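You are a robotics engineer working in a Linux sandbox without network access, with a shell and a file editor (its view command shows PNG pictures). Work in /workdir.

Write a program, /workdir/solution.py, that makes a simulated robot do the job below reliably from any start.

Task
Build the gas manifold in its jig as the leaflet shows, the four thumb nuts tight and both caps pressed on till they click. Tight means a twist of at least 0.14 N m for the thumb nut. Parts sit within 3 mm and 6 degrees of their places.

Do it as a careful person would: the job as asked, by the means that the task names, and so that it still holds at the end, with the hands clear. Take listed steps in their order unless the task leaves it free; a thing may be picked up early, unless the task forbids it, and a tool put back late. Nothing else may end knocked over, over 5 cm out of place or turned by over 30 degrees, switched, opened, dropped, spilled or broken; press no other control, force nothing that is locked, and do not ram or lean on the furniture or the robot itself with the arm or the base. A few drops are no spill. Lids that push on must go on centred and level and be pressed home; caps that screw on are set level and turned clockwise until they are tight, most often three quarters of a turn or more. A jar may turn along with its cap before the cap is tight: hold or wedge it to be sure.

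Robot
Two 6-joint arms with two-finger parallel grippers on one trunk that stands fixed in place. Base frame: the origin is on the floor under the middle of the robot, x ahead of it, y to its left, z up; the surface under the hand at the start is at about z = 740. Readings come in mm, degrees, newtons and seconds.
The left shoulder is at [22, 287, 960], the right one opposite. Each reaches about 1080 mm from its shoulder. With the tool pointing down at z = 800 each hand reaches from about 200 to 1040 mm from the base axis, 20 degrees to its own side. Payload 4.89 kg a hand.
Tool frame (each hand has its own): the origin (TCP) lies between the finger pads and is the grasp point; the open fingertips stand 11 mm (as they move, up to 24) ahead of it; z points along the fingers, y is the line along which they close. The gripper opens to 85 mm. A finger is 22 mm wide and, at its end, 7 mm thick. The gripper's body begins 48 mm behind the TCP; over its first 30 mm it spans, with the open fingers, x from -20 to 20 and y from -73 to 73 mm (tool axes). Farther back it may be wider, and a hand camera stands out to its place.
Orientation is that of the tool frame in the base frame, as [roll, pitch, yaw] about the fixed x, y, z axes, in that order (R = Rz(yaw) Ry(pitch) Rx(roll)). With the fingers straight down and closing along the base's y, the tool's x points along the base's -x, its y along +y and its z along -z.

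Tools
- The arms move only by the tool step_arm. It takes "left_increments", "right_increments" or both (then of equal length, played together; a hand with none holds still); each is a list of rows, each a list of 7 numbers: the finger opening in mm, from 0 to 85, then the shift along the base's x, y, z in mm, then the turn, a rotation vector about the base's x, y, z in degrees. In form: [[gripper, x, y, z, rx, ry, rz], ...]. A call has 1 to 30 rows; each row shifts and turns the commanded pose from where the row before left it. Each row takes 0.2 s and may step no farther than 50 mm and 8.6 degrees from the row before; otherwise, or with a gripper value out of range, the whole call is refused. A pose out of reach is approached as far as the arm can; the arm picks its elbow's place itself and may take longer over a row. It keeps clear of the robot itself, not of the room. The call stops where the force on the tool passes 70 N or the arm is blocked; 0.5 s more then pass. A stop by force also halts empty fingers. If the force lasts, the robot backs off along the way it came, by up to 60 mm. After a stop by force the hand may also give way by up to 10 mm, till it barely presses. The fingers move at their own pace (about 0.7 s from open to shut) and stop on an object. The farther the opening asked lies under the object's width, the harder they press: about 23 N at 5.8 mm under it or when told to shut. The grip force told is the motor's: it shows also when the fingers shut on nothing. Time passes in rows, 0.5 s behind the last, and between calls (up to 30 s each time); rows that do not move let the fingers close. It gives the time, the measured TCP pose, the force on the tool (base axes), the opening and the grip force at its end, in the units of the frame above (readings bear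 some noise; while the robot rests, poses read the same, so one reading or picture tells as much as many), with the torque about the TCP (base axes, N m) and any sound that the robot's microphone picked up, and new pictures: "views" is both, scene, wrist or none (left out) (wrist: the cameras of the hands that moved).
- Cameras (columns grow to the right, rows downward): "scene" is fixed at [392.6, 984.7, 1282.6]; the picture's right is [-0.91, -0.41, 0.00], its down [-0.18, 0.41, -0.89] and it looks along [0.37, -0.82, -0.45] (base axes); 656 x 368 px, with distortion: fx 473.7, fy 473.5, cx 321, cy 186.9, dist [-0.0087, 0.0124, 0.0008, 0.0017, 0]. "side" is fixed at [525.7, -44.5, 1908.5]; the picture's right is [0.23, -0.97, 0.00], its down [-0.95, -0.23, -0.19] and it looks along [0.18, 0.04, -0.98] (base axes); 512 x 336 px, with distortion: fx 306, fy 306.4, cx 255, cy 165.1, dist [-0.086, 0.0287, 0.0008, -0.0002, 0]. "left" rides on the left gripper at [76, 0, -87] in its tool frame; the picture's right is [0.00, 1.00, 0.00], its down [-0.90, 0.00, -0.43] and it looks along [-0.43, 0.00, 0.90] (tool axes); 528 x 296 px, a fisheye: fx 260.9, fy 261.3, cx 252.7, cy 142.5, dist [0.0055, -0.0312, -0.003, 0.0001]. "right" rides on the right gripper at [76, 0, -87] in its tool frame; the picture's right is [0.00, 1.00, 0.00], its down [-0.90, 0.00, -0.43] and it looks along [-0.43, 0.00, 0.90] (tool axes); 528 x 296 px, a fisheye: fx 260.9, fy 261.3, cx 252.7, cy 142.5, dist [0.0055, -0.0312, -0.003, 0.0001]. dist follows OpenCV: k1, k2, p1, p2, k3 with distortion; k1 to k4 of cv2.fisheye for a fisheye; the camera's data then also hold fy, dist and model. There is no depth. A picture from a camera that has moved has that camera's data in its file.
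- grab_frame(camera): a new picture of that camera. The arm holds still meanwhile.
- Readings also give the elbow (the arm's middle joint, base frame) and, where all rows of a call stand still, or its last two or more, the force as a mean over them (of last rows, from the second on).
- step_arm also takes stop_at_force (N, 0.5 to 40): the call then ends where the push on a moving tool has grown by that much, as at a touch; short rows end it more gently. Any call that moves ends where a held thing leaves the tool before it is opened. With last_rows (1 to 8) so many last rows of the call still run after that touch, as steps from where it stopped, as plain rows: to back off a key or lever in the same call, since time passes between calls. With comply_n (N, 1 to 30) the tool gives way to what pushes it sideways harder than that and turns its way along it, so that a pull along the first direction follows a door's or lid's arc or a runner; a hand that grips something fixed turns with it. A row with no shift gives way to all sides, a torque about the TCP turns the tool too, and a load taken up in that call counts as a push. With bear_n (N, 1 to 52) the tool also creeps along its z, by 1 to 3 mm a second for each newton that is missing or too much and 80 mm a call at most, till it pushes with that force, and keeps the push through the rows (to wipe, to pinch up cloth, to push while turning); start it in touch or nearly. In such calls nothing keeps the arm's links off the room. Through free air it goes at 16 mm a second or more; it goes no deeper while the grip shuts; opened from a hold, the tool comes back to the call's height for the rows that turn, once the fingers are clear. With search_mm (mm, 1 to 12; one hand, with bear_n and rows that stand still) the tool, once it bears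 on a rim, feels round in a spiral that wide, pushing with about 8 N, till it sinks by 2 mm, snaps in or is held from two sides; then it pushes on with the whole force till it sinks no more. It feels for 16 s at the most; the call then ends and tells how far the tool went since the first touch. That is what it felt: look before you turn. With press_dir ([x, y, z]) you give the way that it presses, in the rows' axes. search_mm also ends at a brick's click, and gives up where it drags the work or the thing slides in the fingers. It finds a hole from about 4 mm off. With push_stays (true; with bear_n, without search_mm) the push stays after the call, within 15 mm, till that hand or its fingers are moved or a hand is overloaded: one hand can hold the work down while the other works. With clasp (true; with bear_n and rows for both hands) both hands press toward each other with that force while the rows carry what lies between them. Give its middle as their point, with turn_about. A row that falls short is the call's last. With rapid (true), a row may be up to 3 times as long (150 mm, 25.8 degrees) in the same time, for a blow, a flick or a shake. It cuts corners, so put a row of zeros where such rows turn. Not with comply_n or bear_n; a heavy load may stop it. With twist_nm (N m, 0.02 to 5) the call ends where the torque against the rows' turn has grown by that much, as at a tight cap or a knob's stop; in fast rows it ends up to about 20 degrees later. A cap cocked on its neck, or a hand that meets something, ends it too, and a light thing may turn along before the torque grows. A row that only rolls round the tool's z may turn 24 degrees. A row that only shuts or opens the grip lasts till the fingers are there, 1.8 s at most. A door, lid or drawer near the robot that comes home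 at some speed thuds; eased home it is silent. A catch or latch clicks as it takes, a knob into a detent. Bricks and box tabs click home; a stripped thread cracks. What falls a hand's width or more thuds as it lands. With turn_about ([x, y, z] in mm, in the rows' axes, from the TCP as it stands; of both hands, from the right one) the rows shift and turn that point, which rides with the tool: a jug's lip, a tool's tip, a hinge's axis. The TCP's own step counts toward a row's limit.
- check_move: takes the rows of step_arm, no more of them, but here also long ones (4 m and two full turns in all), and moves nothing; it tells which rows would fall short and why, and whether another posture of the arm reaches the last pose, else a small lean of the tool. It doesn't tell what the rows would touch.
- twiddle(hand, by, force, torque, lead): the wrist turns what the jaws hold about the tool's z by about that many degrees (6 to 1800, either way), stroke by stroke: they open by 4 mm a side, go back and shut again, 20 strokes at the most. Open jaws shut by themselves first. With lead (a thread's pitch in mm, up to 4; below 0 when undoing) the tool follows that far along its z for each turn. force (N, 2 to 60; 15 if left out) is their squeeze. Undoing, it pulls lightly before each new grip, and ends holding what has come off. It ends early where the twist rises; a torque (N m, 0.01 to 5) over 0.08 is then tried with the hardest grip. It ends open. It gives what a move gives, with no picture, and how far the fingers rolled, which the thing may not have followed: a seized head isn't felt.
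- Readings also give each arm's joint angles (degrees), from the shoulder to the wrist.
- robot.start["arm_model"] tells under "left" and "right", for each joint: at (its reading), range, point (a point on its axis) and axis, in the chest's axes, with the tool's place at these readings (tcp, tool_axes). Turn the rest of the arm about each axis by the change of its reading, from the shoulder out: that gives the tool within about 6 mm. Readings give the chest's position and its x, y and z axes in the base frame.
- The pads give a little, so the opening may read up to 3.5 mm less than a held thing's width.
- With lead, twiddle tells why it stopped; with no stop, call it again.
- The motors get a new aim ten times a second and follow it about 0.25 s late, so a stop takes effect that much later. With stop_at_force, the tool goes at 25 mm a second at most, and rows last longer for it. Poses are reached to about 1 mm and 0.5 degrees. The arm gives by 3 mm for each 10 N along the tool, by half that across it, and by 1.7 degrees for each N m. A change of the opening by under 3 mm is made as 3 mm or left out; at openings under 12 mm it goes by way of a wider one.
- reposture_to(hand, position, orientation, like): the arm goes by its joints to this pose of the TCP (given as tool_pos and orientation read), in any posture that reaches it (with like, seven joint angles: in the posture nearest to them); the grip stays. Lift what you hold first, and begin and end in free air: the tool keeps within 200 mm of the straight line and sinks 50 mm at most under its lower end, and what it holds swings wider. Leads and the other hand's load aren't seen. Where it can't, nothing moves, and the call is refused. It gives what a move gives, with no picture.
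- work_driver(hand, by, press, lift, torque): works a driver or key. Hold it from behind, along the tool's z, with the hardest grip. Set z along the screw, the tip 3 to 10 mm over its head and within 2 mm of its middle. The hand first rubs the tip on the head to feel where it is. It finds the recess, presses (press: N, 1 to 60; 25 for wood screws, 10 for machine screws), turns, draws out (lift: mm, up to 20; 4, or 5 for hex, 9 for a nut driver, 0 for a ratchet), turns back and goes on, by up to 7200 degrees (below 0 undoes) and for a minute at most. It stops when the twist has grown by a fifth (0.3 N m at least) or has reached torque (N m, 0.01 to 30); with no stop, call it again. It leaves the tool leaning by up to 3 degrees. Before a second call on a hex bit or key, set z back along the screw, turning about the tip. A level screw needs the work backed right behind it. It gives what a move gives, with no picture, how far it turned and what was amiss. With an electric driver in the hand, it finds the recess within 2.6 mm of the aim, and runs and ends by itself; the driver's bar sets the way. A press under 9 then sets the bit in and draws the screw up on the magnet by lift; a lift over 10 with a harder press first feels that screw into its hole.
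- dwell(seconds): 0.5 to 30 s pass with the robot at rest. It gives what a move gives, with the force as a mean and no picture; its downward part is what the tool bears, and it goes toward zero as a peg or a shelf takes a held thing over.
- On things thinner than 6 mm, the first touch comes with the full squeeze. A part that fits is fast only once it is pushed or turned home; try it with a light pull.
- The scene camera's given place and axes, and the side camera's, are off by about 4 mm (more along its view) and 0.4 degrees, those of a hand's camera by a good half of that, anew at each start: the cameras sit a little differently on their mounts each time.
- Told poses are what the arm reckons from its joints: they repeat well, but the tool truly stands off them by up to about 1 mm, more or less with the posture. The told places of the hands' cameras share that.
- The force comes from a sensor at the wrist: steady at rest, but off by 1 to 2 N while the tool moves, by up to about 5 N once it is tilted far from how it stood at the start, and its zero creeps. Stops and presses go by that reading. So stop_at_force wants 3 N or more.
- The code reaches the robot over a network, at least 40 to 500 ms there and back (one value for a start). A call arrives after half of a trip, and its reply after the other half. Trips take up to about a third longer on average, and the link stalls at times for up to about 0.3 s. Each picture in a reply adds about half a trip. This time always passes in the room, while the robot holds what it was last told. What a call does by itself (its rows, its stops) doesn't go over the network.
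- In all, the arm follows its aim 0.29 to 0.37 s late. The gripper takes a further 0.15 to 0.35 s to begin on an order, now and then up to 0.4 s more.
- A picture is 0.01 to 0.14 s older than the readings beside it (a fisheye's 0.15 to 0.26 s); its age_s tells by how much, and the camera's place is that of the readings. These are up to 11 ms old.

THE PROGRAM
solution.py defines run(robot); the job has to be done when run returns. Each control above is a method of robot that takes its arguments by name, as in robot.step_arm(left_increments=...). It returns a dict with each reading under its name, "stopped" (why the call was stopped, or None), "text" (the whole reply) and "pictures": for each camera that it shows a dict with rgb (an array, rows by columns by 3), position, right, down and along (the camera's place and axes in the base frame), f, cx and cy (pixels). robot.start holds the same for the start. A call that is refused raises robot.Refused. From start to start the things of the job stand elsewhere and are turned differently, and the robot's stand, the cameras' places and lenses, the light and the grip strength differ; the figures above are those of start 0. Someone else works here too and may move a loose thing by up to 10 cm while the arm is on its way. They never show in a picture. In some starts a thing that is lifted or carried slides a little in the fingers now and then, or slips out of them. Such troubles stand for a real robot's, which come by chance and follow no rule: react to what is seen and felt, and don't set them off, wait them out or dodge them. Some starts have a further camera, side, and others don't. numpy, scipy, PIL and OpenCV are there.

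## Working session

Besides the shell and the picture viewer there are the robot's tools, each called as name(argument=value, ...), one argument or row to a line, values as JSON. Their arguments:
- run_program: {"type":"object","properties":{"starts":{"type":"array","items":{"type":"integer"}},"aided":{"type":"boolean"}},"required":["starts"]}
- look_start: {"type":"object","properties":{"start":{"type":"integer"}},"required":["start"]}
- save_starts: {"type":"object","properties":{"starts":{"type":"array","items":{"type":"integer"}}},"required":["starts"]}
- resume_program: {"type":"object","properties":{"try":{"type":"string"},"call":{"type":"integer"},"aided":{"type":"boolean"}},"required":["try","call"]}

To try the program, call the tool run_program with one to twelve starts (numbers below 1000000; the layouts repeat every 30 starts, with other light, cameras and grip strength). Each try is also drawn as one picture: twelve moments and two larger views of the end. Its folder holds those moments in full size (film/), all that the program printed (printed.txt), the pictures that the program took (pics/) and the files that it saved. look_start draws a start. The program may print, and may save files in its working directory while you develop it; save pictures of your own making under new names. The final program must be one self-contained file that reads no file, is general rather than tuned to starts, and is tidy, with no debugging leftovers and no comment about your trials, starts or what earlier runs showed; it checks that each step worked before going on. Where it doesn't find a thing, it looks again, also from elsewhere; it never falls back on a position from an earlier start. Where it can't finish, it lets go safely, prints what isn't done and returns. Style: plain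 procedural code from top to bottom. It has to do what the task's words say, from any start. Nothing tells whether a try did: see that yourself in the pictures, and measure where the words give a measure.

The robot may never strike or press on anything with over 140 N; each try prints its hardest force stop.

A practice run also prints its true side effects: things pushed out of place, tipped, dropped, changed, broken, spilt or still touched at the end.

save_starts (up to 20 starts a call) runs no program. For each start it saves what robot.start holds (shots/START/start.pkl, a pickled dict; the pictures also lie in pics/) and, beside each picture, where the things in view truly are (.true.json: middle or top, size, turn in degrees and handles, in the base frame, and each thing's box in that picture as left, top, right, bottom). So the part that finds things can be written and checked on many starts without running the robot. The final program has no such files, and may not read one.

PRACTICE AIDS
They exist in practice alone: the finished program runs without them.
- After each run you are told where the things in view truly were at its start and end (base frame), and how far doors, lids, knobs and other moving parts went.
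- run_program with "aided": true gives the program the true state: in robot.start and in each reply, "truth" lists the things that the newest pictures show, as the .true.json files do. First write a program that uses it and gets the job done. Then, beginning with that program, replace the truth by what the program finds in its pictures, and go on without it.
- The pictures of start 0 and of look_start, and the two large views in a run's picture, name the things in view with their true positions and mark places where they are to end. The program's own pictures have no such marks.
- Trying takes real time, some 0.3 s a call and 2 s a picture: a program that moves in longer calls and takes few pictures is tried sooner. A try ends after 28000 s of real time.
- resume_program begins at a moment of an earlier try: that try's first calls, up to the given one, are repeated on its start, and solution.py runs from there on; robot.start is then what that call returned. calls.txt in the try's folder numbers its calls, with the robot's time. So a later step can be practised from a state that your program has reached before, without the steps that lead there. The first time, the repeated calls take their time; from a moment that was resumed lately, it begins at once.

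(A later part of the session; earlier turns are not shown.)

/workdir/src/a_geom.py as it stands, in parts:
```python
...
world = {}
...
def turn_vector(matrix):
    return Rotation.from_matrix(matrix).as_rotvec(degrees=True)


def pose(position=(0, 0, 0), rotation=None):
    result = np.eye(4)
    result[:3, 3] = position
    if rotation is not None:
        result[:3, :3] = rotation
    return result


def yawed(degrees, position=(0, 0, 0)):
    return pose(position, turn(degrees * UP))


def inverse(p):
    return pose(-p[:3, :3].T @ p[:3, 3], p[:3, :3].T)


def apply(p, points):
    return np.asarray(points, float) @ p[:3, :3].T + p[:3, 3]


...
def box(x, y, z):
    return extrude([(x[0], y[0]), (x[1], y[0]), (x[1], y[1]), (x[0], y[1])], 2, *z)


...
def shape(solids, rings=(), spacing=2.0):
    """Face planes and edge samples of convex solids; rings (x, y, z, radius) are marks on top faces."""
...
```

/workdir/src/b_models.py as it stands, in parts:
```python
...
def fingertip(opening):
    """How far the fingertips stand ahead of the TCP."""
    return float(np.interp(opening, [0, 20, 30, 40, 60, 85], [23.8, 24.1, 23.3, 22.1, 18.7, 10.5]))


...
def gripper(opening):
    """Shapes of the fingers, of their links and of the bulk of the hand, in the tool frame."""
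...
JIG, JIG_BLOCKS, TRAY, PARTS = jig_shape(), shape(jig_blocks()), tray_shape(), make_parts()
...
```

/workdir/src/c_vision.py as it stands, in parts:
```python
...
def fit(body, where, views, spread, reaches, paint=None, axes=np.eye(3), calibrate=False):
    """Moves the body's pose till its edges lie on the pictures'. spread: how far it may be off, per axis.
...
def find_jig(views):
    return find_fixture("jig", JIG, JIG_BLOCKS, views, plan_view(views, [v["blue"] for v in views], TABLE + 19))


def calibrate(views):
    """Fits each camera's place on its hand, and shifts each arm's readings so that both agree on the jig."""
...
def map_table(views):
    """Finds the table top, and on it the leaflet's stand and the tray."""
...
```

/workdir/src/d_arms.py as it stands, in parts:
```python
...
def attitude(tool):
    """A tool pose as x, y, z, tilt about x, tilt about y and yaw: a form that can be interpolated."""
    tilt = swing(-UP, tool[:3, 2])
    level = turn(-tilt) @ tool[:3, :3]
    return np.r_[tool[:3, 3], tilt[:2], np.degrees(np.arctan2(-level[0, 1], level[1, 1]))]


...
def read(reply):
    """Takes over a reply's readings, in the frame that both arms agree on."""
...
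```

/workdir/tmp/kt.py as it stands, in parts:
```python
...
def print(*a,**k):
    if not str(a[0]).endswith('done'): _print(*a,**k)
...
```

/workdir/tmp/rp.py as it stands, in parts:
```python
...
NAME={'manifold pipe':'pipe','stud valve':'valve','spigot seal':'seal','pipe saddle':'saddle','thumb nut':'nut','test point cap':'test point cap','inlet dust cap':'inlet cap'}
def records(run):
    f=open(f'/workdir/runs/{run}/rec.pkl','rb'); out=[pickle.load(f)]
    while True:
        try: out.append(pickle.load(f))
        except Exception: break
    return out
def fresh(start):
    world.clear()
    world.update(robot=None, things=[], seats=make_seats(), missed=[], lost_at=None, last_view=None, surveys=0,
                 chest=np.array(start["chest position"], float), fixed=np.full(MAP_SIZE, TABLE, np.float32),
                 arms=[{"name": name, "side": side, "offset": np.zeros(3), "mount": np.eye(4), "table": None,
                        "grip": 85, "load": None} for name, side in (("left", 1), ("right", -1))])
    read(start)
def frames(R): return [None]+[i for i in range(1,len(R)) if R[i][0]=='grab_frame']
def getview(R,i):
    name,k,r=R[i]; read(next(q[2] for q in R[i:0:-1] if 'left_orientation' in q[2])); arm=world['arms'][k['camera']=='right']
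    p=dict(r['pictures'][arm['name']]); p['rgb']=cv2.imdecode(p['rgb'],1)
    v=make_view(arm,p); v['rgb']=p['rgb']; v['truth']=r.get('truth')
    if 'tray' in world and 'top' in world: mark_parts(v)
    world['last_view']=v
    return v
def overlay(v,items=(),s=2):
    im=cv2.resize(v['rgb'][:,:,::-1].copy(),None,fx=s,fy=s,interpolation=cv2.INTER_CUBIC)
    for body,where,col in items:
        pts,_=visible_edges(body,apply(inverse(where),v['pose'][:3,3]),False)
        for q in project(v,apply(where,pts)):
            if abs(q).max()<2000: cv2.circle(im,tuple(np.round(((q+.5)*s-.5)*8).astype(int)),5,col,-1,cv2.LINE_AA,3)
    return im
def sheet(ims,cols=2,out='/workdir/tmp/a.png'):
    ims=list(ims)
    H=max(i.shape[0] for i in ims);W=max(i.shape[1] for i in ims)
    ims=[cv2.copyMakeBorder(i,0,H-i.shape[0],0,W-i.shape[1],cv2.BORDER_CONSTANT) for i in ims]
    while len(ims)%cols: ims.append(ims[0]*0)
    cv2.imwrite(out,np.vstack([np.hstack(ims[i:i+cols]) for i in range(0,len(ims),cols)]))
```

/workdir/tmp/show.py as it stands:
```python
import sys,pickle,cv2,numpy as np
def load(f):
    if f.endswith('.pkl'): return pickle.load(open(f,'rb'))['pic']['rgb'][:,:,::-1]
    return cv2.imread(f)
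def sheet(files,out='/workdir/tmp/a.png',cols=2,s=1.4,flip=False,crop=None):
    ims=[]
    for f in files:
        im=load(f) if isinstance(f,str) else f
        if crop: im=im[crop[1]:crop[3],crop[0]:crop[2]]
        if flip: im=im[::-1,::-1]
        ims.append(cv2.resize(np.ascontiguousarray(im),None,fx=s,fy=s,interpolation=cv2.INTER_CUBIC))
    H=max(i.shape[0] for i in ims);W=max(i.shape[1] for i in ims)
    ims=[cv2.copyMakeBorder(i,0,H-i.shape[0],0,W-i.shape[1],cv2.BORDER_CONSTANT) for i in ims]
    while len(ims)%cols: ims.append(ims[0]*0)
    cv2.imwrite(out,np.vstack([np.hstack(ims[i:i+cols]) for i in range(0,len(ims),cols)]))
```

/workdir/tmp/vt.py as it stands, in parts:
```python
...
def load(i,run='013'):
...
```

```bash
cd /workdir/tmp; cat > an2.py <<'EOF'
exec(open('rp.py').read())
R=records('014_start9'); fresh(R[0]); F=frames(R)
V=[getview(R,F[i]) for i in range(1,23)]
find_jig(V[:12]); calibrate(V); map_table(V)
ims=[]
for n in (41,51,55,76):
    v=getview(R,F[n]); it=[(JIG,world['jig'],(0,0,255)),(gripper(round(v['opening']))['in_view'],v['tool'],(0,255,0))]
    for t in v['truth']:
        k=NAME[t['name']]; s=PARTS[k]['body']['skin']
        if k in('seal','valve','saddle'):
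            w=yawed(t['yaw']+90,t['centre'])@pose(-(s.min(0)+s.max(0))/2); it.append((PARTS[k]['body'],w,(255,255,0)))
            if t['centre'][2]>795: print(n,k,t['centre'],apply(inverse(v['tool']),t['centre']),v['tool'][:3,3])
    ims.append(overlay(v,it,3)[:,330:1230])
sheet(ims)
EOF
python an2.py
```

```text
41 seal [805.0, 275.0, 802.0] [-0.37 -0.31 20.37] [801.8  275.4  822.11]
51 seal [805.0, 123.0, 802.0] [-0.27 -2.14 20.81] [801.56 124.29 822.6 ]
55 seal [806.0, 48.0, 802.0] [ 0.19 -2.01 22.  ] [805.66  49.99 824.  ]
76 saddle [805.0, 48.0, 817.0] [ 2.64 -1.97 26.37] [798.16  50.09 842.6 ]
```

View /workdir/tmp/a.png

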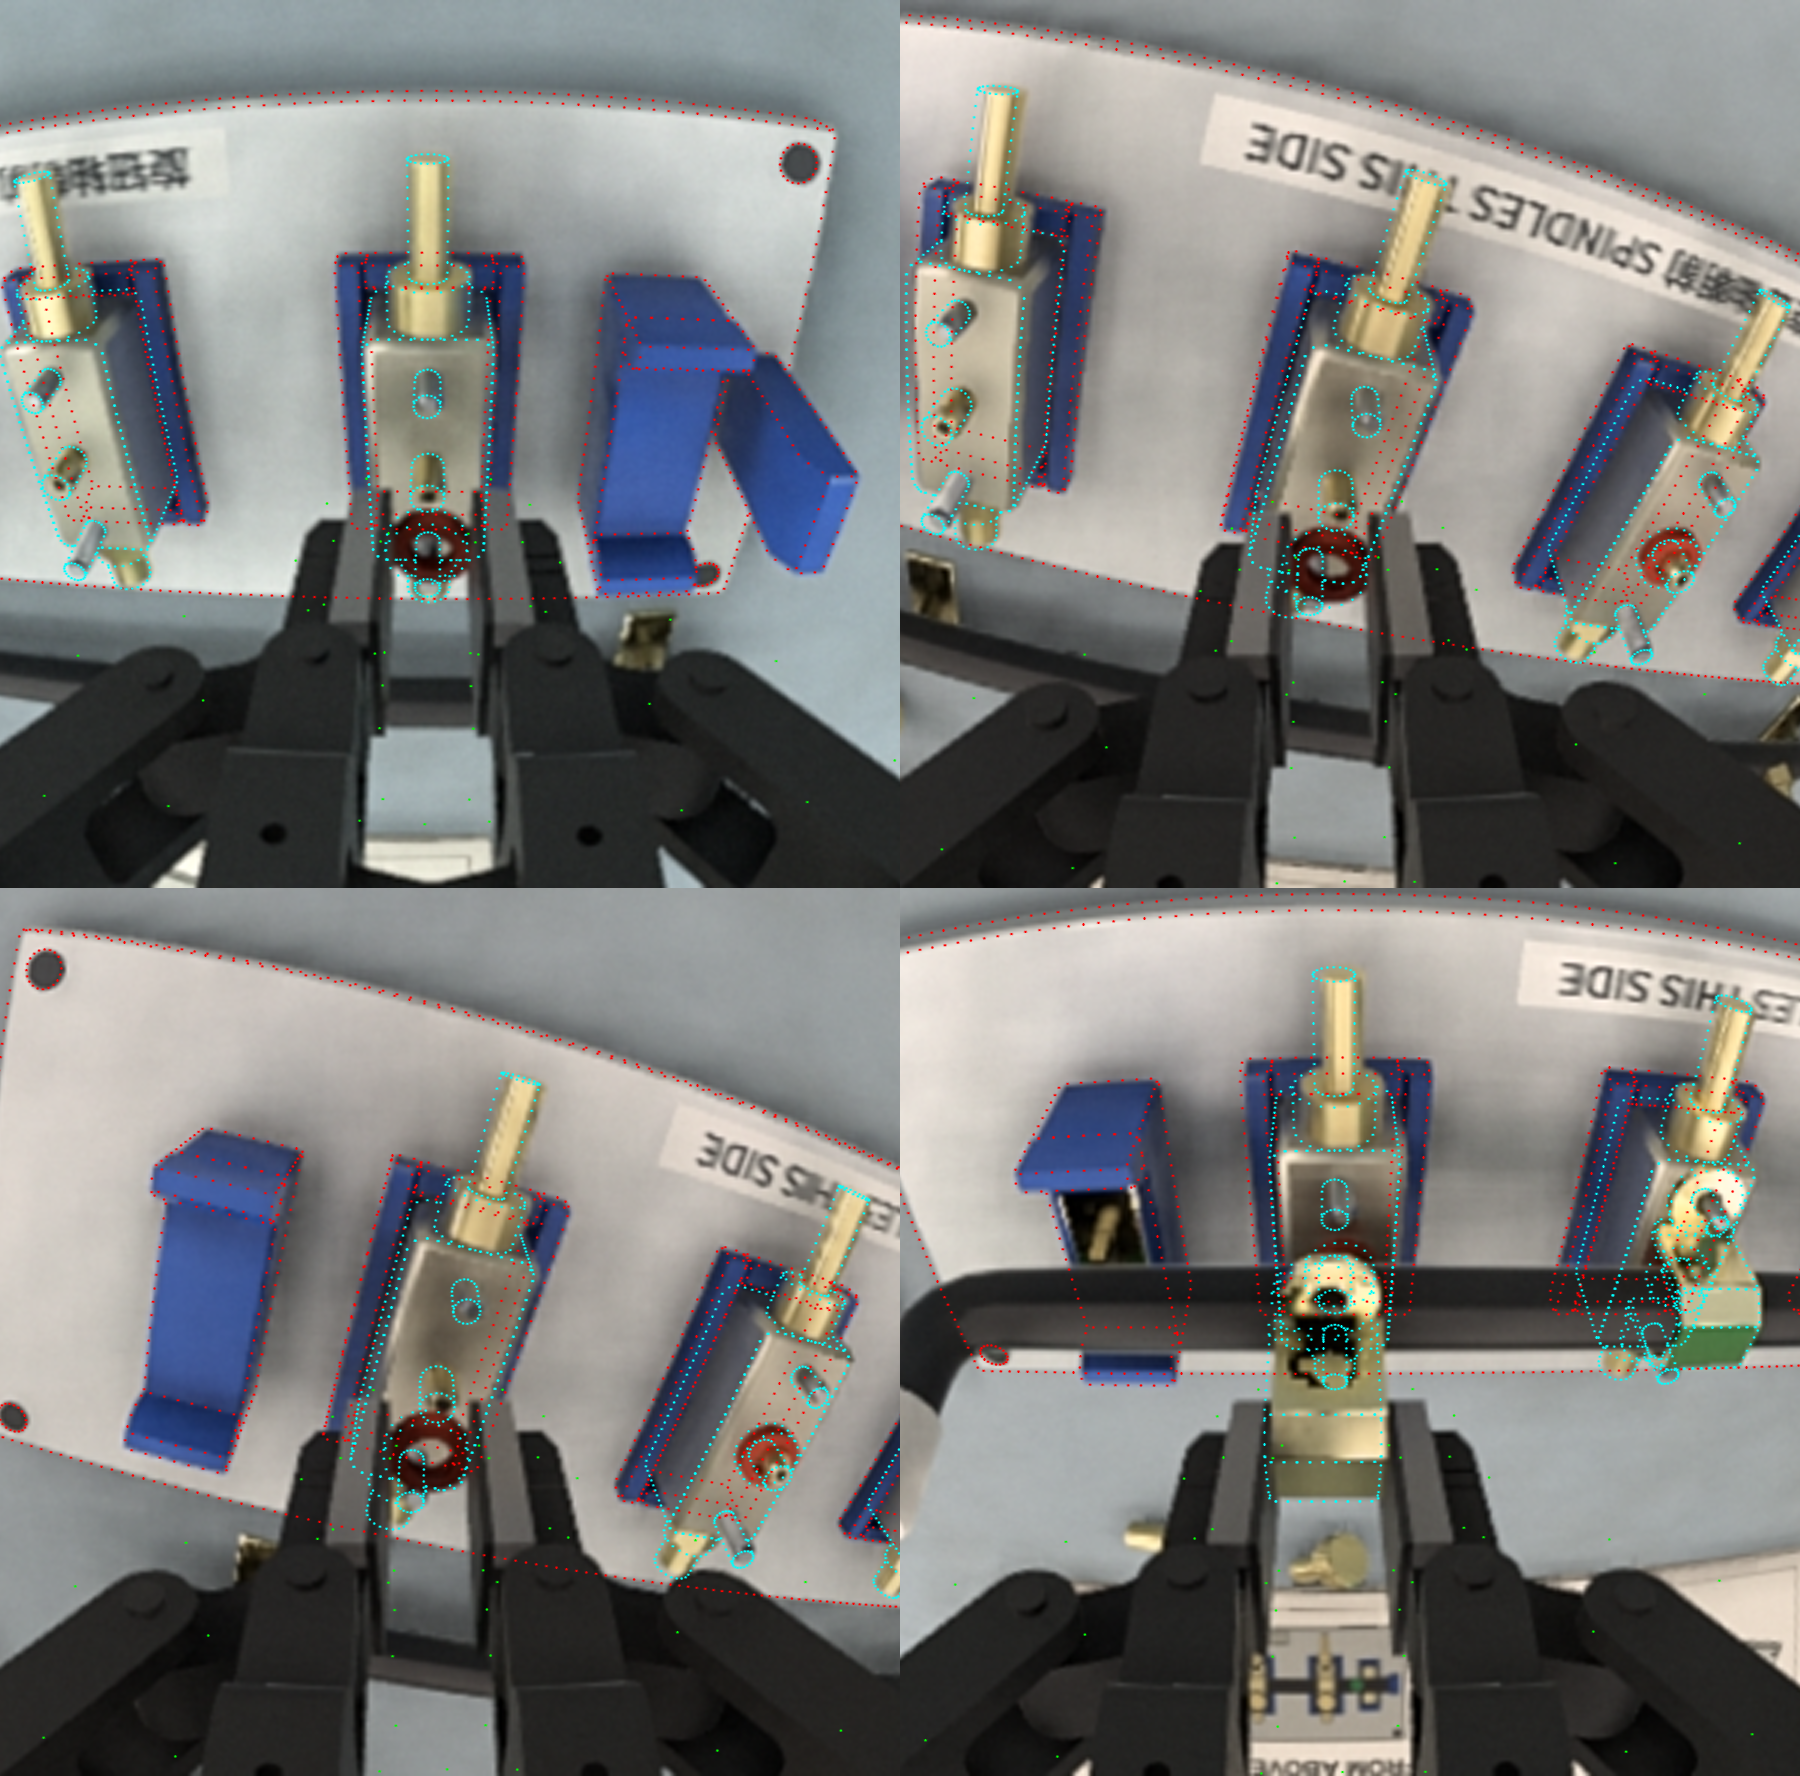

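```bash
cd /workdir/tmp; cat > an3.py <<'EOF'
exec(open('rp.py').read())
R=records('014_start9'); fresh(R[0]); F=frames(R)
V=[getview(R,F[i]) for i in range(1,23)]
find_jig(V[:12]); calibrate(V); map_table(V)
def pads(o):
    y,z=o/2,fingertip(o); return shape([box((-11, 11), (s * y, s * (y + 7)), (z - 38, z)) for s in (-1,1)],spacing=1)
ims=[]
for n in (3,9,60,73):
    v=getview(R,F[n]); print(v['arm']['name'],v['opening'])
    im=overlay(v,[(pads(v['opening']),v['tool'],(0,255,0))],4)
    ims.append(im[600:,400:1700] if n<10 else im[560:1000,400:1700])
sheet(ims,1)
EOF
python an3.py
```

```text
left 85.0
right 85.0
left 0.0
left 0.0
```

View /workdir/tmp/a.png

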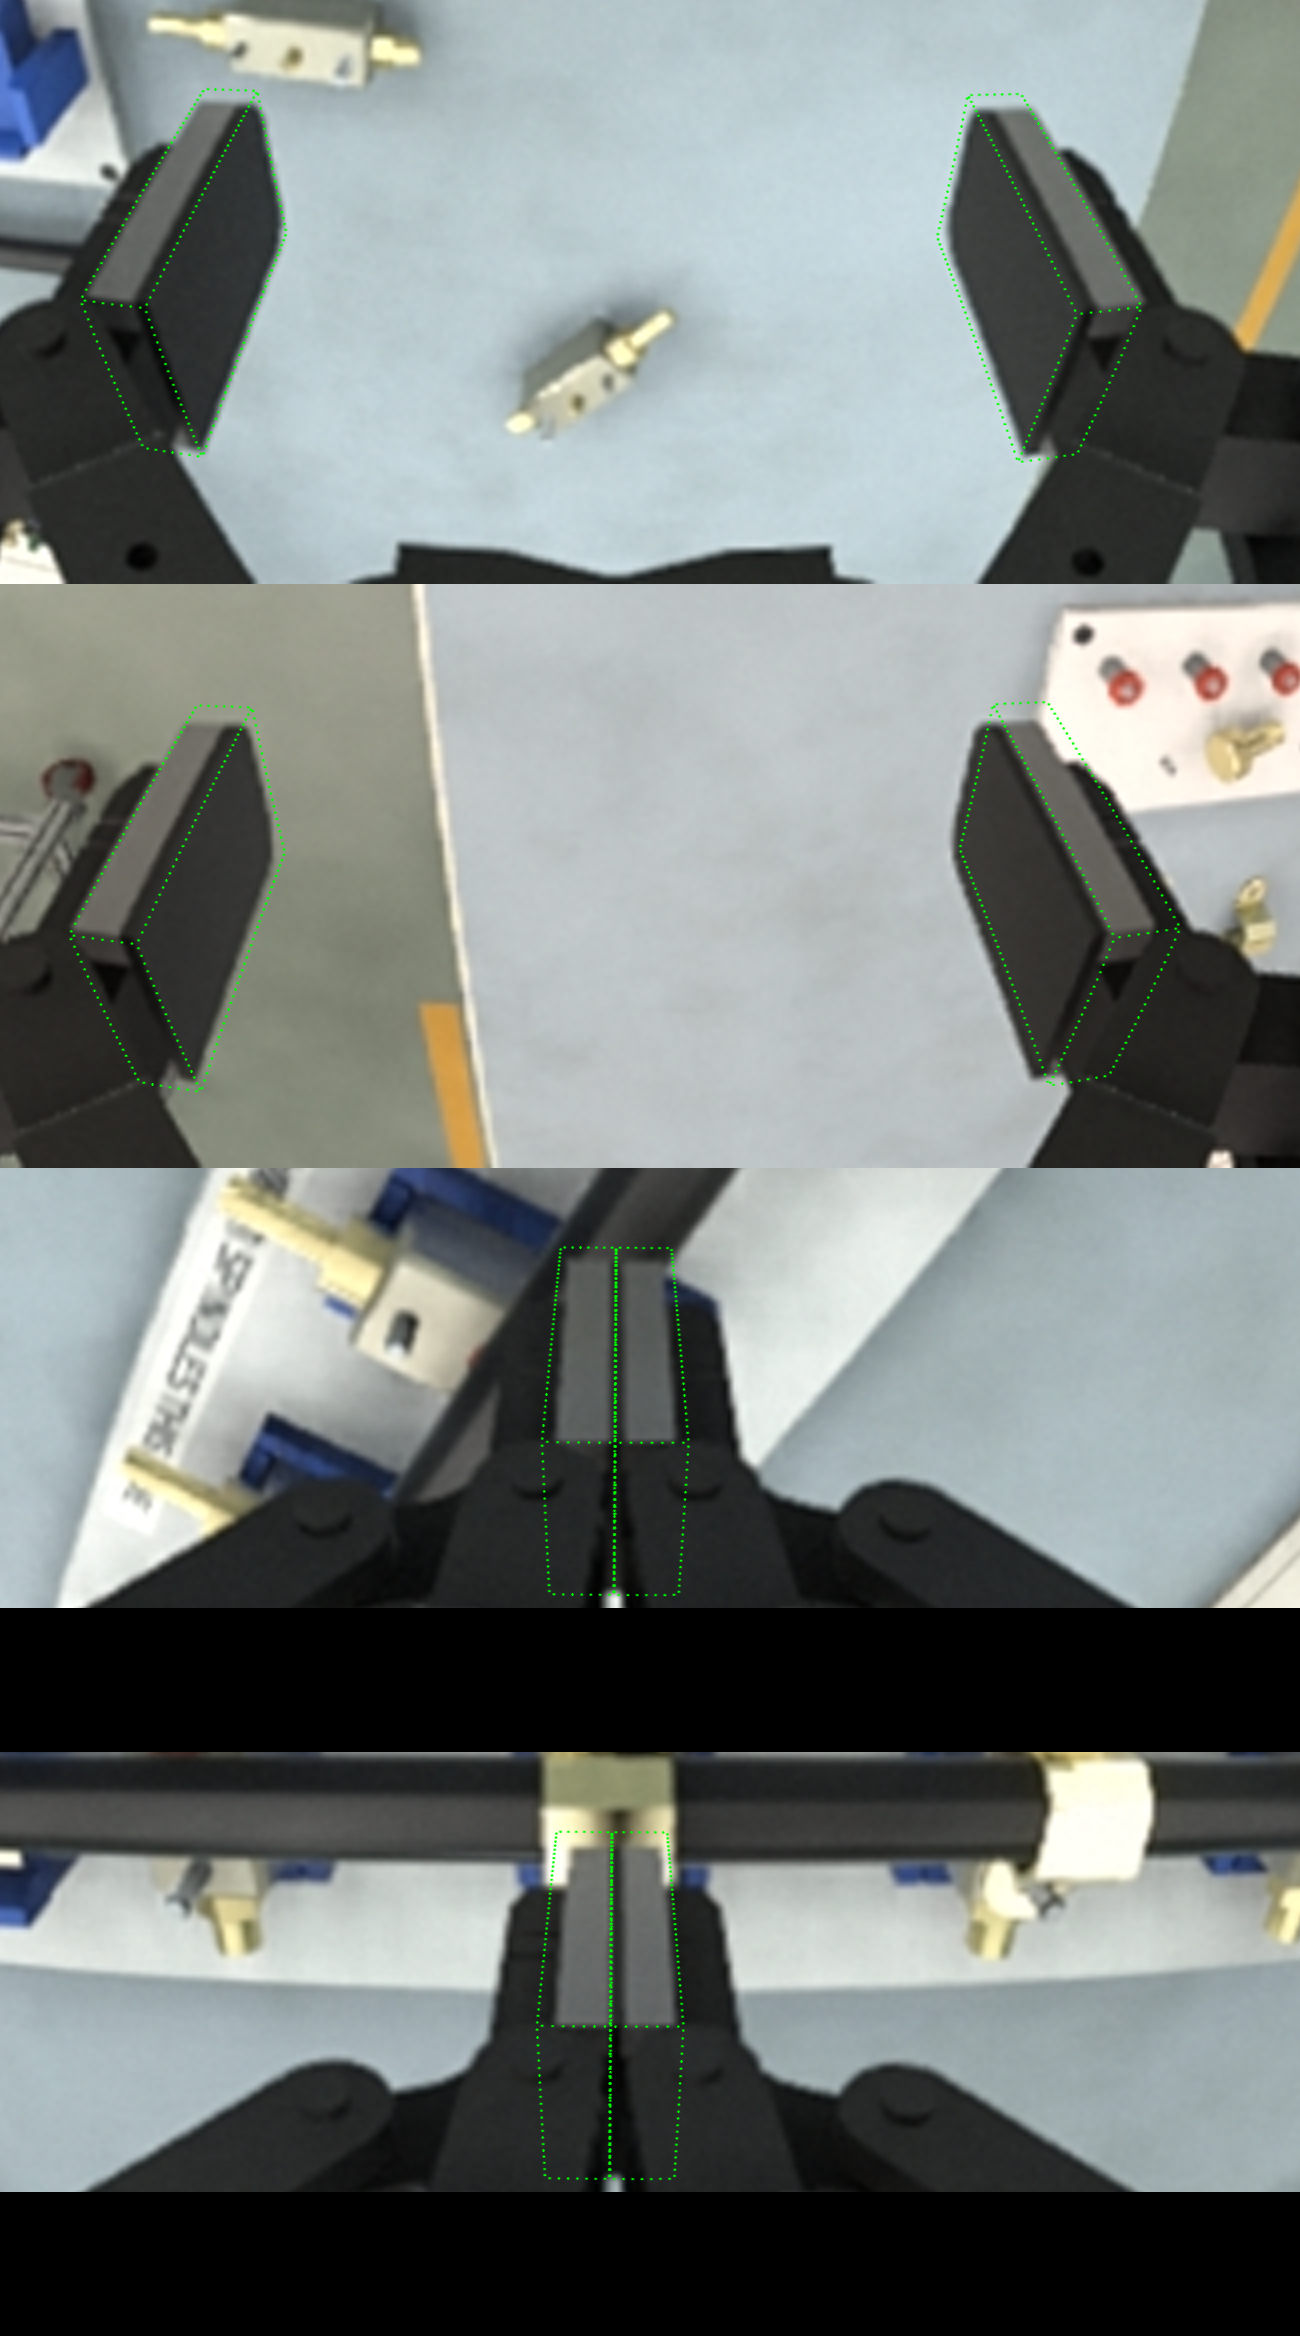

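```bash
cd /workdir/tmp; cat vt.py | head -40; cat > an4.py <<'EOF'
exec(open('vt.py').read().split("if __name__")[0])
np.set_printoptions(precision=2,suppress=True,linewidth=200)
out={}
for i in (0,1,6,9,10,11,13,18,20,24,26,28):
    S,C,T=load(i); find_jig(S); calibrate(S+C)
    for arm in world['arms']:
        own=[v for v in S+C if v['arm'] is arm]
        v=dict(own[-1],colours=np.median([v['colours'] for v in own],0),free=own[0]['lens'])
        rel=[inverse(w['tool'])@w['pose'] for w in own]
        print(i,arm['name'],np.std([r[:3,3] for r in rel],0),np.std([turn_vector(r[:3,:3]@rel[0][:3,:3].T) for r in rel],0),np.mean([r[:3,3] for r in rel],0)-apply(rel[0],-apply(inverse(arm['mount']),[0,0,0])*0),arm['offset'],own[0]['opening'])
        out[i,arm['name']]=v
pickle.dump(out,open('fing.pkl','wb'))
EOF
python an4.py
```

```text
import sys,time,pickle,glob
exec(''.join(open(f).read() for f in sorted(glob.glob('/workdir/src/[a-f]_*.py'))))
from show import sheet
np.set_printoptions(precision=2,suppress=True,linewidth=170)
NAME={'manifold pipe':'pipe','stud valve':'valve','spigot seal':'seal','pipe saddle':'saddle','thumb nut':'nut','test point cap':'test point cap','inlet dust cap':'inlet cap'}
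def bbc(kind,where):
    s=PARTS[kind]['body']['skin']; return apply(where,(s.min(0)+s.max(0))/2)
def paint(v,things,s=2):
    im=cv2.resize(v['rgb'][:,:,::-1].copy(),None,fx=s,fy=s,interpolation=cv2.INTER_CUBIC)
    m=cv2.resize((~v['usable']).astype(np.uint8),None,fx=s,fy=s)>0; im[m]=im[m]*.6+(60,0,60)
    for b,w,o in [(b,w,False) for b,w in fixtures()]+[(PARTS[t['kind']]['body'],t['pose'],True) for t in things]:
        p,_=visible_edges(b,apply(inverse(w),v['pose'][:3,3]),o)
        for u in project(v,apply(w,p)):
            u=np.round((u+.5)*s-.5).astype(int)
            if 0<=u[0]<im.shape[1] and 0<=u[1]<im.shape[0]: im[u[1],u[0]]=(0,0,255) if o else (0,255,0)
    return im[::-1,::-1]
def load(i,run='013'):
    world.clear(); world['things']=[]; world['last_view']={}; world['seats']=make_seats(); world['arms']=[dict(name=n,mount=np.eye(4),offset=np.zeros(3),table=None,load=None,grip=85,side=1 if n=='left' else -1) for n in('left','right')]
    S=[];C=[];T={}
    for k,L in(('s',S),('c',C)):
      for arm in world['arms']:
        n=arm['name']
        for j in (range(6) if k=='s' else (4,3,0,1,2)):
            d=pickle.load(open(f'/workdir/runs/{run}_start{i}/{n}_{k}{j}.pkl','rb')); l=d['last']
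            arm['tool']=pose(l[n+'_tool_pos'],Rotation.from_euler('xyz',l[n+'_orientation'],degrees=True).as_matrix()); arm['opening']=l[n+'_opening']
            v=make_view(arm,d['pic']); v['rgb']=d['pic']['rgb']; v['tab']=arm['table']; L.append(v)
            for t in d['truth']:
                if t['name'] in NAME: T[t['name'],tuple(t['centre'])]=t
    return S,C,list(T.values())
if __name__=='__main__':
  for i in map(int,sys.argv[1:]):
    t0=time.time(); S,C,T=load(i); t1=time.time()
    ok=find_jig(S); calibrate(S+C); ok2=map_table(S+C); t2=time.time()
    print(i,ok,ok2,end=' ')
    for v in S+C: mark_parts(v)
    find_things(S+C); t3=time.time()
    out=[]
    for t in world['things']:
        c=bbc(t['kind'],t['pose']); m=min(T,key=lambda u:distance(u['centre'],c)); e=c-m['centre']; tilt=angle(t['pose'][:3,2],UP)
        good=NAME[m['name']]==t['kind'] and np.linalg.norm(e)<4.5 and abs(tilt-m['tilt'])<5 or (np.linalg.norm(e)>40 and t['score']>.7 and round(tilt) in (0,78) and t['kind']!='pipe'); m['hit']=distance(m['centre'],c)<15 or m.get('hit')
0 left [0.56 0.42 0.17] [0.06 0.07 0.03] [ 0.1  -0.14  0.04] [ 0.    0.   -0.95] 85.2
0 right [0.88 0.86 0.33] [0.08 0.03 0.07] [0.69 0.13 0.03] [-1.63 -1.05 -0.97] 85.2
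1 left [0.26 0.45 0.18] [0.09 0.05 0.05] [-0.11 -0.47 -0.26] [ 0.    0.   -1.02] 85.2
1 right [0.59 0.7  0.38] [0.12 0.05 0.06] [0.42 0.22 0.13] [-1.09 -0.64 -0.74] 85.2
6 left [0.35 0.26 0.15] [0.04 0.04 0.02] [-0.14  0.   -0.11] [ 0.    0.   -0.53] 85.2
6 right [0.6  0.79 0.23] [0.05 0.04 0.03] [-0.04  0.15 -0.02] [-0.82  1.48 -0.53] 85.2
9 left [0.3  0.29 0.17] [0.05 0.05 0.02] [ 0.    0.22 -0.24] [ 0.    0.   -0.57] 85.3
9 right [0.76 0.8  0.26] [0.04 0.03 0.02] [-0.01  0.43  0.02] [-0.76  2.38  0.24] 85.3
10 left [0.23 0.32 0.21] [0.06 0.04 0.03] [ 0.03  0.1  -0.04] [ 0.    0.   -0.18] 85.2
10 right [0.64 0.51 0.19] [0.06 0.04 0.03] [ 0.59 -0.15 -0.04] [-1.58  0.14  0.33] 85.2
11 left [0.25 0.42 0.2 ] [0.08 0.09 0.06] [ 0.04 -0.26 -0.22] [ 0.   0.  -0.5] 85.1
11 right [0.48 0.66 0.2 ] [0.09 0.07 0.05] [0.17 0.28 0.18] [-1.35  1.42 -0.27] 85.1
13 left [0.44 0.37 0.22] [0.06 0.06 0.03] [ 0.32 -0.4  -0.01] [0.   0.   0.37] 85.1
13 right [0.76 0.73 0.28] [0.06 0.08 0.03] [ 0.11 -0.43  0.32] [-0.03 -2.17 -0.8 ] 85.1
18 left [0.27 0.21 0.29] [0.06 0.06 0.05] [-0.05  0.04 -0.16] [ 0.    0.   -0.81] 85.2
18 right [0.72 0.76 0.23] [0.08 0.03 0.04] [0.25 0.03 0.  ] [ 0.08 -1.18 -0.1 ] 85.2
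20 left [0.27 0.32 0.25] [0.05 0.03 0.04] [-0.13 -0.36  0.34] [ 0.    0.   -0.71] 85.2
20 right [0.48 0.66 0.15] [0.04 0.04 0.04] [ 0.13  0.46 -0.02] [-1.11  1.14 -0.3 ] 85.2
24 left [0.3  0.33 0.2 ] [0.04 0.02 0.01] [ 0.1  -0.31 -0.28] [ 0.    0.   -0.22] 85.1
24 right [0.66 0.64 0.22] [0.04 0.02 0.04] [-0.23 -0.23  0.25] [ 1.27  1.48 -0.74] 85.1
26 left [0.41 0.23 0.24] [0.05 0.05 0.03] [-0.31 -0.03  0.09] [ 0.    0.   -0.53] 85.2
26 right [0.75 0.79 0.29] [0.05 0.03 0.02] [0.42 0.52 0.13] [-1.87  0.26 -0.16] 85.2
28 left [0.37 0.3  0.25] [0.06 0.06 0.03] [-0.34 -0.53  0.11] [ 0.    0.   -0.93] 85.1
28 right [0.86 0.76 0.18] [0.05 0.04 0.03] [-0.59  0.64  0.25] [-0.64  1.78  0.15] 85.1
```

```bash
cd /workdir/tmp; cat > an5.py <<'EOF'
exec(open('rp.py').read())
R=records(sys.argv[1]); fresh(R[0]); F=frames(R)
for n,i in list(enumerate(F))[1:60]:
    name,k,r=R[i]; a=k['camera']; q=R[i-1][2]; 
    if a+'_tool_pos' not in q: continue
    p=r['pictures'][a]; T=pose(q[a+'_tool_pos'],Rotation.from_euler('xyz',q[a+'_orientation'],degrees=True).as_matrix())
    C=pose(p['position'],np.array([p['right'],p['down'],p['along']]).T); rel=inverse(T)@C
    nxt=R[i+1]; 
    print(n,a[0],attitude(T).round(),'tool',rel[:3,3],'base',C[:3,3]-apply(T,(76,0,-87)),turn_vector(rel[:3,:3]@np.array([[0,1,0],[-.9,0,-.43],[-.43,0,.9]])),r['taken'] if n<3 else '')
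EOF
python an5.py 014_start9
```

```text
1 l [690. 140. 980.  -0.   0.  -0.] tool [ 76.4   0.2 -88.3] base [-0.4  0.2  1.3] [-0.02  0.08  0.08] 
2 l [690. 350. 981.  -0.   0.  -0.] tool [ 76.2   0.4 -88.1] base [-0.2  0.4  1.1] [-0.    0.09  0.06] 
3 l [690. 560. 980.  -0.   0.  -0.] tool [ 76.2   0.2 -87.9] base [-0.2  0.2  0.9] [-0.01  0.09  0.05] 
4 l [850. 560. 980.  -0.   0.  -0.] tool [ 76.1   0.4 -88.4] base [-0.1  0.4  1.4] [-0.03  0.09  0.06] 
5 l [851. 350. 980.  -0.   0.  -0.] tool [ 76.    0.2 -87.8] base [0.  0.2 0.8] [-0.04  0.09  0.05] 
6 l [850. 140. 980.  -0.   0.  -0.] tool [ 76.2   0.4 -88.4] base [-0.2  0.4  1.4] [-0.05  0.1   0.05] 
7 r [690. -70. 980.  -0.  -0.   0.] tool [ 75.41  -1.41 -87.2 ] base [ 0.6 -1.4  0.2] [-0.02  0.09  0.06] 
8 r [ 690. -250.  980.   -0.   -0.    0.] tool [ 75.21  -1.41 -87.3 ] base [ 0.8 -1.4  0.3] [-0.05  0.06  0.08] 
9 r [ 690. -430.  980.   -0.    0.   -0.] tool [ 75.3   -1.46 -87.  ] base [ 0.7  -1.47  0.  ] [-0.04  0.07  0.08] 
10 r [ 850. -430.  980.   -0.    0.   -0.] tool [ 75.3   -1.46 -86.9 ] base [ 0.7  -1.47 -0.1 ] [-0.03  0.09  0.05] 
11 r [ 850. -250.  980.   -0.   -0.    0.] tool [ 75.41  -1.99 -87.2 ] base [ 0.6  -1.99  0.2 ] [-0.06  0.09  0.01] 
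12 r [850. -70. 980.   0.  -0.  -0.] tool [ 75.59  -1.51 -87.3 ] base [ 0.4  -1.51  0.3 ] [-0.01  0.08  0.  ] 
13 r [776.  10. 880.  30.   0. -90.] tool [ 74.16   0.28 -87.86] base [ 0.29 -2.02 -0.18] [0.04 0.1  0.09] 
14 r [776.  10. 880.   0. -30.   0.] tool [ 75.51  -1.75 -86.89] base [ 0.48 -1.74  0.15] [0.02 0.11 0.01] 
15 r [777.   9. 880.  -0.  -0. 110.] tool [ 77.3    0.28 -87.13] base [ 0.19 -1.31  0.14] [-0.01 -0.02  0.07] 
16 r [775.  10. 880.   0.  -0.   0.] tool [ 75.1   -1.42 -87.03] base [ 0.91 -1.41  0.03] [0.02 0.13 0.07] 
17 r [ 776.    9.  879.    0.    0. -110.] tool [ 74.24   0.79 -87.05] base [ 0.14 -1.92  0.04] [0.   0.06 0.01] 
18 l [776. 270. 880. -30.   0.  90.] tool [ 76.2    0.26 -88.38] base [-0.26  0.52  1.29] [-0.04  0.07 -0.04] 
19 l [777. 270. 880.  -0. -30.   0.] tool [ 75.41   0.37 -88.45] base [-0.22  0.38  1.55] [0.01 0.1  0.02] 
20 l [ 776.  270.  880.    0.   -0. -110.] tool [ 75.81  -0.3  -88.24] base [-0.35 -0.08  1.24] [0.11 0.04 0.06] 
21 l [776. 270. 880.   0.  -0.  -0.] tool [ 75.89   0.12 -88.37] base [0.1  0.12 1.37] [-0.05  0.11  0.09] 
22 l [776. 270. 880.   0.  -0. 110.] tool [ 75.33   0.01 -88.4 ] base [-0.24  0.63  1.4 ] [-0.05  0.06  0.09] 
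23 l [739. 456. 860.  -0.  -0.  84.] tool [ 75.49   0.71 -88.1 ] base [-0.66  0.58  1.1 ] [-0.01  0.05  0.07] 
24 l [793. 451. 812.  -0.  -0.  84.] tool [ 75.68   0.59 -88.3 ] base [-0.56  0.38  1.3 ] [-0.03  0.03  0.07] 
25 l [804. 276. 803.  -0.   0.  -0.] tool [ 76.25  -0.14 -88.17] base [-0.25 -0.14  1.17] [-0.07  0.14  0.05] 
26 l [804. 276. 837.  -0.   0.  -0.] tool [ 76.1    0.16 -88.  ] base [-0.1   0.16  1.  ] [-0.07  0.08  0.04] 
27 l [627. 302. 859.  -0.  -0. -84.] tool [ 76.02  -0.56 -87.94] base [-0.56 -0.03  0.93] [0.04 0.07 0.01] 
28 l [682. 309. 813.   0.   0. -84.] tool [ 75.62  -0.71 -88.54] base [-0.66 -0.45  1.54] [-0.    0.11  0.02] 
29 l [804. 200. 802.   0.  -0.  -0.] tool [ 76.2    0.07 -87.9 ] base [-0.2   0.07  0.9 ] [0.02 0.08 0.05] 
30 l [806. 200. 831.   0.   0.  -0.] tool [ 76.31   0.   -88.03] base [-0.3   0.    1.04] [-0.05  0.11  0.02] 
31 l [668. 510. 861.  -0.  -0. -77.] tool [ 76.2   -0.43 -88.23] base [-0.46  0.09  1.23] [0.   0.09 0.06] 
32 l [722. 521. 813.  -0.  -0. -77.] tool [ 76.    -0.47 -88.33] base [-0.46 -0.11  1.33] [0.05 0.11 0.04] 
33 l [805. 125. 803.   0.  -0.   0.] tool [ 76.04   0.23 -88.3 ] base [-0.05  0.23  1.3 ] [-0.03  0.16  0.06] 
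34 l [804. 126. 835.  -0.   0.   0.] tool [ 76.26   0.09 -88.3 ] base [-0.26  0.1   1.3 ] [-0.07  0.13  0.03] 
35 l [926. 508. 861.  -7.  -8. -42.] tool [ 76.03  -0.23 -88.35] base [-0.36  0.    1.32] [0.08 0.07 0.04] 
36 l [963. 548. 813.  -7.  -7. -42.] tool [ 75.89  -0.25 -88.32] base [-0.26 -0.11  1.32] [-0.05  0.08  0.03] 
37 l [802.  51. 802.   0. -10.  -0.] tool [ 75.66   0.49 -88.29] base [0.11 0.49 1.33] [0.   0.08 0.05] 
38 l [803.  50. 832.  -0. -10.  -0.] tool [ 75.92   0.27 -88.18] base [-0.12  0.28  1.18] [-0.    0.11  0.  ] 
39 l [ 782. -160.  872.   -4.   -7.  -30.] tool [ 75.8    0.   -88.11] base [ 0.04 -0.02  1.12] [ 0.04  0.1  -0.  ] 
40 l [ 811. -113.  826.   -4.   -7.  -30.] tool [ 76.4   -0.54 -87.79] base [-0.71 -0.22  0.72] [-0.04  0.06 -0.01] 
41 l [802. 275. 823.  -0.  -8.  -0.] tool [ 76.08   0.33 -88.15] base [-0.23  0.34  1.12] [0.   0.11 0.01] 
42 l [802. 275. 849.  -0.  -8.  -0.] tool [ 76.02   0.19 -88.04] base [-0.17  0.19  1.03] [-0.05  0.1   0.03] 
43 l [ 780. -199.  871.   -8.  -14.  -30.] tool [ 75.7   -0.27 -88.6 ] base [-0.27 -0.16  1.62] [ 0.04  0.12 -0.03] 
44 l [ 807. -151.  824.   -8.  -14.  -30.] tool [ 75.75  -0.08 -88.44] base [-0.18  0.01  1.45] [0.02 0.05 0.04] 
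45 l [805. 200. 823.   0. -16.  -0.] tool [ 76.11   0.45 -88.49] base [-0.53  0.44  1.4 ] [0.03 0.11 0.02] 
46 l [804. 200. 848.  -0. -17.  -0.] tool [ 75.81   0.17 -88.06] base [-0.12  0.17  1.07] [-0.01  0.06  0.02] 
47 r [ 810. -292.  872.    0.   -8.   -0.] tool [ 75.43  -1.5  -86.95] base [ 0.57 -1.5   0.02] [0.01 0.05 0.  ] 
48 r [ 810. -237.  825.    0.   -8.    0.] tool [ 75.6   -1.79 -86.82] base [ 0.43 -1.79 -0.13] [-0.05  0.04  0.04] 
49 r [ 785. -283.  872.   -4.   -7.  -30.] tool [ 74.49  -1.09 -86.71] base [ 0.79 -1.72 -0.08] [0.04 0.11 0.  ] 
50 r [ 812. -235.  825.   -4.   -7.  -30.] tool [ 74.62  -1.2  -87.03] base [ 0.59 -1.72  0.23] [-0.02  0.1   0.07] 
51 r [803. 122. 823.   2.  -7.  15.] tool [ 75.81  -1.4  -87.24] base [ 0.51 -1.31  0.26] [0.02 0.08 0.05] 
52 r [802. 120. 845.   2.  -8.  14.] tool [ 75.67  -1.49 -86.92] base [ 0.69 -1.36 -0.03] [-0.03  0.13  0.08] 
53 r [ 814. -253.  872.   -0.    0.   -0.] tool [ 75.26  -1.53 -87.1 ] base [ 0.74 -1.54  0.1 ] [-0.01  0.12 -0.03] 
54 r [ 813. -196.  825.    0.    0.    0.] tool [ 75.4   -1.9  -87.31] base [ 0.6 -1.9  0.3] [-0.02  0.11  0.05] 
55 r [807.  47. 824.  -0.  -0.  15.] tool [ 75.83  -1.73 -87.3 ] base [ 0.61 -1.63  0.3 ] [-0.05  0.11 -0.01] 
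56 r [804.  51. 848.  -1.  -0.  14.] tool [ 75.61  -1.58 -86.95] base [ 0.76 -1.44 -0.03] [-0.02  0.08  0.05] 
57 l [858. 171. 857.   0.   0. -89.] tool [ 75.96  -0.47 -87.97] base [-0.46 -0.05  0.97] [0.03 0.03 0.02] 
58 l [912. 172. 809.  -0.  -0. -89.] tool [ 76.    -0.65 -88.57] base [-0.65  0.    1.57] [ 0.02  0.04 -0.01] 
59 l [804. 150. 834.   0.   0. -90.] tool [ 76.05  -0.62 -87.97] base [-0.62  0.05  0.97] [0.03 0.03 0.04] 
```

```bash
cd /workdir/tmp; cat > an4.py <<'EOF'
exec(open('vt.py').read().split("if __name__")[0])
np.set_printoptions(precision=2,suppress=True,linewidth=200)
def pads(o=85.2,hx=11,t=6.5,z=9.5,L=37.5):
    y=o/2; return shape([box((-hx, hx), (s * y, s * (y + t)), (z - L, z)) for s in (-1,1)],spacing=1)
out={};E=[]
for i in (0,1,6,9,10,11,13,18,20,24,26,28):
    S,C,T=load(i); find_jig(S); calibrate(S+C)
    for arm in world['arms']:
        own=[v for v in S+C if v['arm'] is arm]
        A=np.vstack([np.c_[v['told_tool'][:3,:3],np.eye(3)] for v in own]); b=np.concatenate([(v['told']-v['told_tool'])[:3,3] for v in own])
        s=np.linalg.lstsq(A,b,rcond=None)[0]; res=(A@s-b).reshape(-1,3).std(0)
        v=dict(own[-2],colours=np.median([v['colours'] for v in own],0),free=own[0]['lens'])
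        rot=Rotation.from_matrix([w['told_tool'][:3,:3].T@w['told'][:3,:3] for w in own]).mean().as_matrix()
        v['tool']=np.eye(4); v['pose']=pose(s[:3],rot)@arm['mount']
        w=fit(pads(),v['tool'],[v],(2,2,.01,0,0,0),(2,1.5,1,.7))
        E.append(w[:3,3])
        print(i,arm['name'][0],'m',s[:3],'c',s[3:],'res',res,'tool offset',arm['offset']+s[3:],'mount',arm['mount'][:3,3],turn_vector(arm['mount'][:3,:3]),'fingers',w[:2,3])
print(np.mean(E,0),np.std(E,0))
EOF
python an4.py
```

```text
0 l m [ 75.76   0.05 -86.57] c [-0.22 -0.56  1.62] res [0.16 0.29 0.17] tool offset [-0.22 -0.56  0.66] mount [1.81 1.06 1.17] [-0.11  0.22 -0.2 ] fingers [0.83 0.04]
0 r m [ 75.77   0.15 -86.94] c [1.55 0.36 0.12] res [0.28 0.21 0.25] tool offset [-0.07 -0.69 -0.85] mount [ 3.26 -1.52 -0.43] [0.18 0.37 0.16] fingers [-0.51  0.2 ]
1 l m [ 75.67  -0.   -87.13] c [-0.22 -0.42  0.63] res [0.12 0.33 0.15] tool offset [-0.22 -0.42 -0.39] mount [-1.33  2.49  0.09] [-0.22 -0.1   0.13] fingers [ 0.47 -0.08]
1 r m [ 75.86   0.17 -87.24] c [ 1.11 -0.17 -0.23] res [0.21 0.35 0.34] tool offset [ 0.03 -0.81 -0.97] mount [-1.74  1.96  1.33] [0.   0.13 0.17] fingers [-0.57  0.09]
6 l m [ 75.73   0.02 -87.15] c [-0.51  0.05  0.86] res [0.17 0.15 0.15] tool offset [-0.51  0.05  0.33] mount [ 0.55  0.73 -1.23] [-0.12  0.1  -0.04] fingers [ 0.88 -0.24]
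6 r m [ 75.7    0.02 -86.89] c [ 0.6  -1.18  0.17] res [0.12 0.18 0.15] tool offset [-0.22  0.3  -0.35] mount [0.62 0.93 0.01] [ 0.22 -0.03  0.05] fingers [-0.38 -0.22]
9 l m [ 75.68   0.02 -87.49] c [-0.5   0.01  0.67] res [0.14 0.18 0.15] tool offset [-0.5   0.01  0.1 ] mount [-0.34  1.95 -2.6 ] [-0.17 -0.   -0.34] fingers [0.55 0.05]
9 r m [ 75.6   -0.   -87.38] c [ 0.15 -1.42 -0.26] res [0.17 0.25 0.2 ] tool offset [-0.61  0.97 -0.02] mount [ 0.29 -0.37  2.02] [0.25 0.07 0.02] fingers [-0.43  0.49]
10 l m [ 75.64  -0.1  -87.1 ] c [-0.18 -0.32  0.64] res [0.18 0.13 0.2 ] tool offset [-0.18 -0.32  0.46] mount [-1.05  0.47  5.75] [-0.02  0.27 -0.08] fingers [ 1.02 -0.56]
10 r m [ 75.68  -0.   -86.87] c [0.96 0.5  0.15] res [0.13 0.1  0.11] tool offset [-0.62  0.64  0.48] mount [ 0.01 -1.34 -0.74] [ 0.05 -0.01  0.13] fingers [0.23 0.04]
11 l m [ 75.62  -0.07 -87.  ] c [-0.45  0.18  0.77] res [0.15 0.32 0.2 ] tool offset [-0.45  0.18  0.28] mount [ 3.14  0.51 -2.3 ] [ 0.22 -0.08  0.22] fingers [0.52 0.  ]
11 r m [ 75.65  -0.   -86.94] c [ 0.17 -1.   -0.05] res [0.12 0.32 0.15] tool offset [-1.18  0.43 -0.32] mount [2.35 0.1  2.56] [0.04 0.17 0.23] fingers [-0.36  0.15]
13 l m [ 75.66   0.05 -87.12] c [ 0.25 -0.41  0.94] res [0.15 0.26 0.25] tool offset [ 0.25 -0.41  1.32] mount [-1.   -2.06 -3.47] [ 0.06 -0.13  0.33] fingers [0.58 0.07]
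13 r m [ 75.73   0.05 -87.19] c [ 0.56  1.3  -0.26] res [0.19 0.24 0.23] tool offset [ 0.53 -0.87 -1.06] mount [0.59 2.92 1.11] [-0.15  0.4  -0.29] fingers [-0.    0.39]
18 l m [ 75.62  -0.08 -87.41] c [ 0.14 -0.26  0.58] res [0.13 0.16 0.27] tool offset [ 0.14 -0.26 -0.23] mount [0.14 0.78 1.35] [0.17 0.2  0.15] fingers [ 0.42 -0.15]
18 r m [ 75.68   0.01 -87.06] c [0.36 1.33 0.01] res [0.14 0.26 0.17] tool offset [ 0.43  0.14 -0.09] mount [ 2.69  0.47 -0.7 ] [ 0.2  -0.02 -0.06] fingers [0.06 0.15]
20 l m [ 75.76  -0.14 -87.02] c [-0.29  0.31  0.7 ] res [0.14 0.26 0.25] tool offset [-0.29  0.31 -0.01] mount [-2.08 -0.45 -3.73] [-0.12  0.15  0.11] fingers [0.56 0.03]
20 r m [ 75.74   0.03 -86.99] c [ 0.36 -0.96  0.01] res [0.1  0.28 0.14] tool offset [-0.74  0.18 -0.29] mount [ 1.   -1.18  5.87] [-0.02 -0.25 -0.  ] fingers [-0.22  0.32]
24 l m [ 75.78   0.14 -87.24] c [0.39 0.27 0.6 ] res [0.1  0.21 0.16] tool offset [0.39 0.27 0.39] mount [2.22 0.67 8.93] [0.24 0.19 0.33] fingers [ 0.39 -0.13]
24 r m [ 75.77  -0.08 -86.78] c [-1.2   0.08  0.12] res [0.17 0.12 0.21] tool offset [ 0.07  1.56 -0.63] mount [-1.01  0.21  0.28] [ 0.07 -0.05 -0.26] fingers [-0.02 -0.01]
26 l m [ 75.78  -0.03 -87.04] c [-0.31 -0.24  1.13] res [0.17 0.19 0.26] tool offset [-0.31 -0.24  0.6 ] mount [ 1.85  1.11 -3.18] [0.08 0.3  0.24] fingers [0.84 0.11]
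26 r m [ 75.75  -0.07 -87.04] c [ 1.37 -0.37  0.18] res [0.07 0.26 0.18] tool offset [-0.5  -0.11  0.02] mount [1.1  1.87 2.38] [0.39 0.01 0.42] fingers [0.03 0.07]
28 l m [ 75.74  -0.02 -86.82] c [-0.18  0.5   1.24] res [0.21 0.2  0.24] tool offset [-0.18  0.5   0.31] mount [ 0.58  1.01 -0.12] [-0.14  0.05  0.22] fingers [ 0.89 -0.21]
28 r m [ 75.57   0.13 -87.02] c [-0.75 -1.31 -0.01] res [0.18 0.14 0.25] tool offset [-1.38  0.48  0.14] mount [-0.44 -1.11  3.74] [ 0.06 -0.21 -0.18] fingers [-0.37  0.15]
[0.23 0.03 0.  ] [0.49 0.22 0.  ]
```

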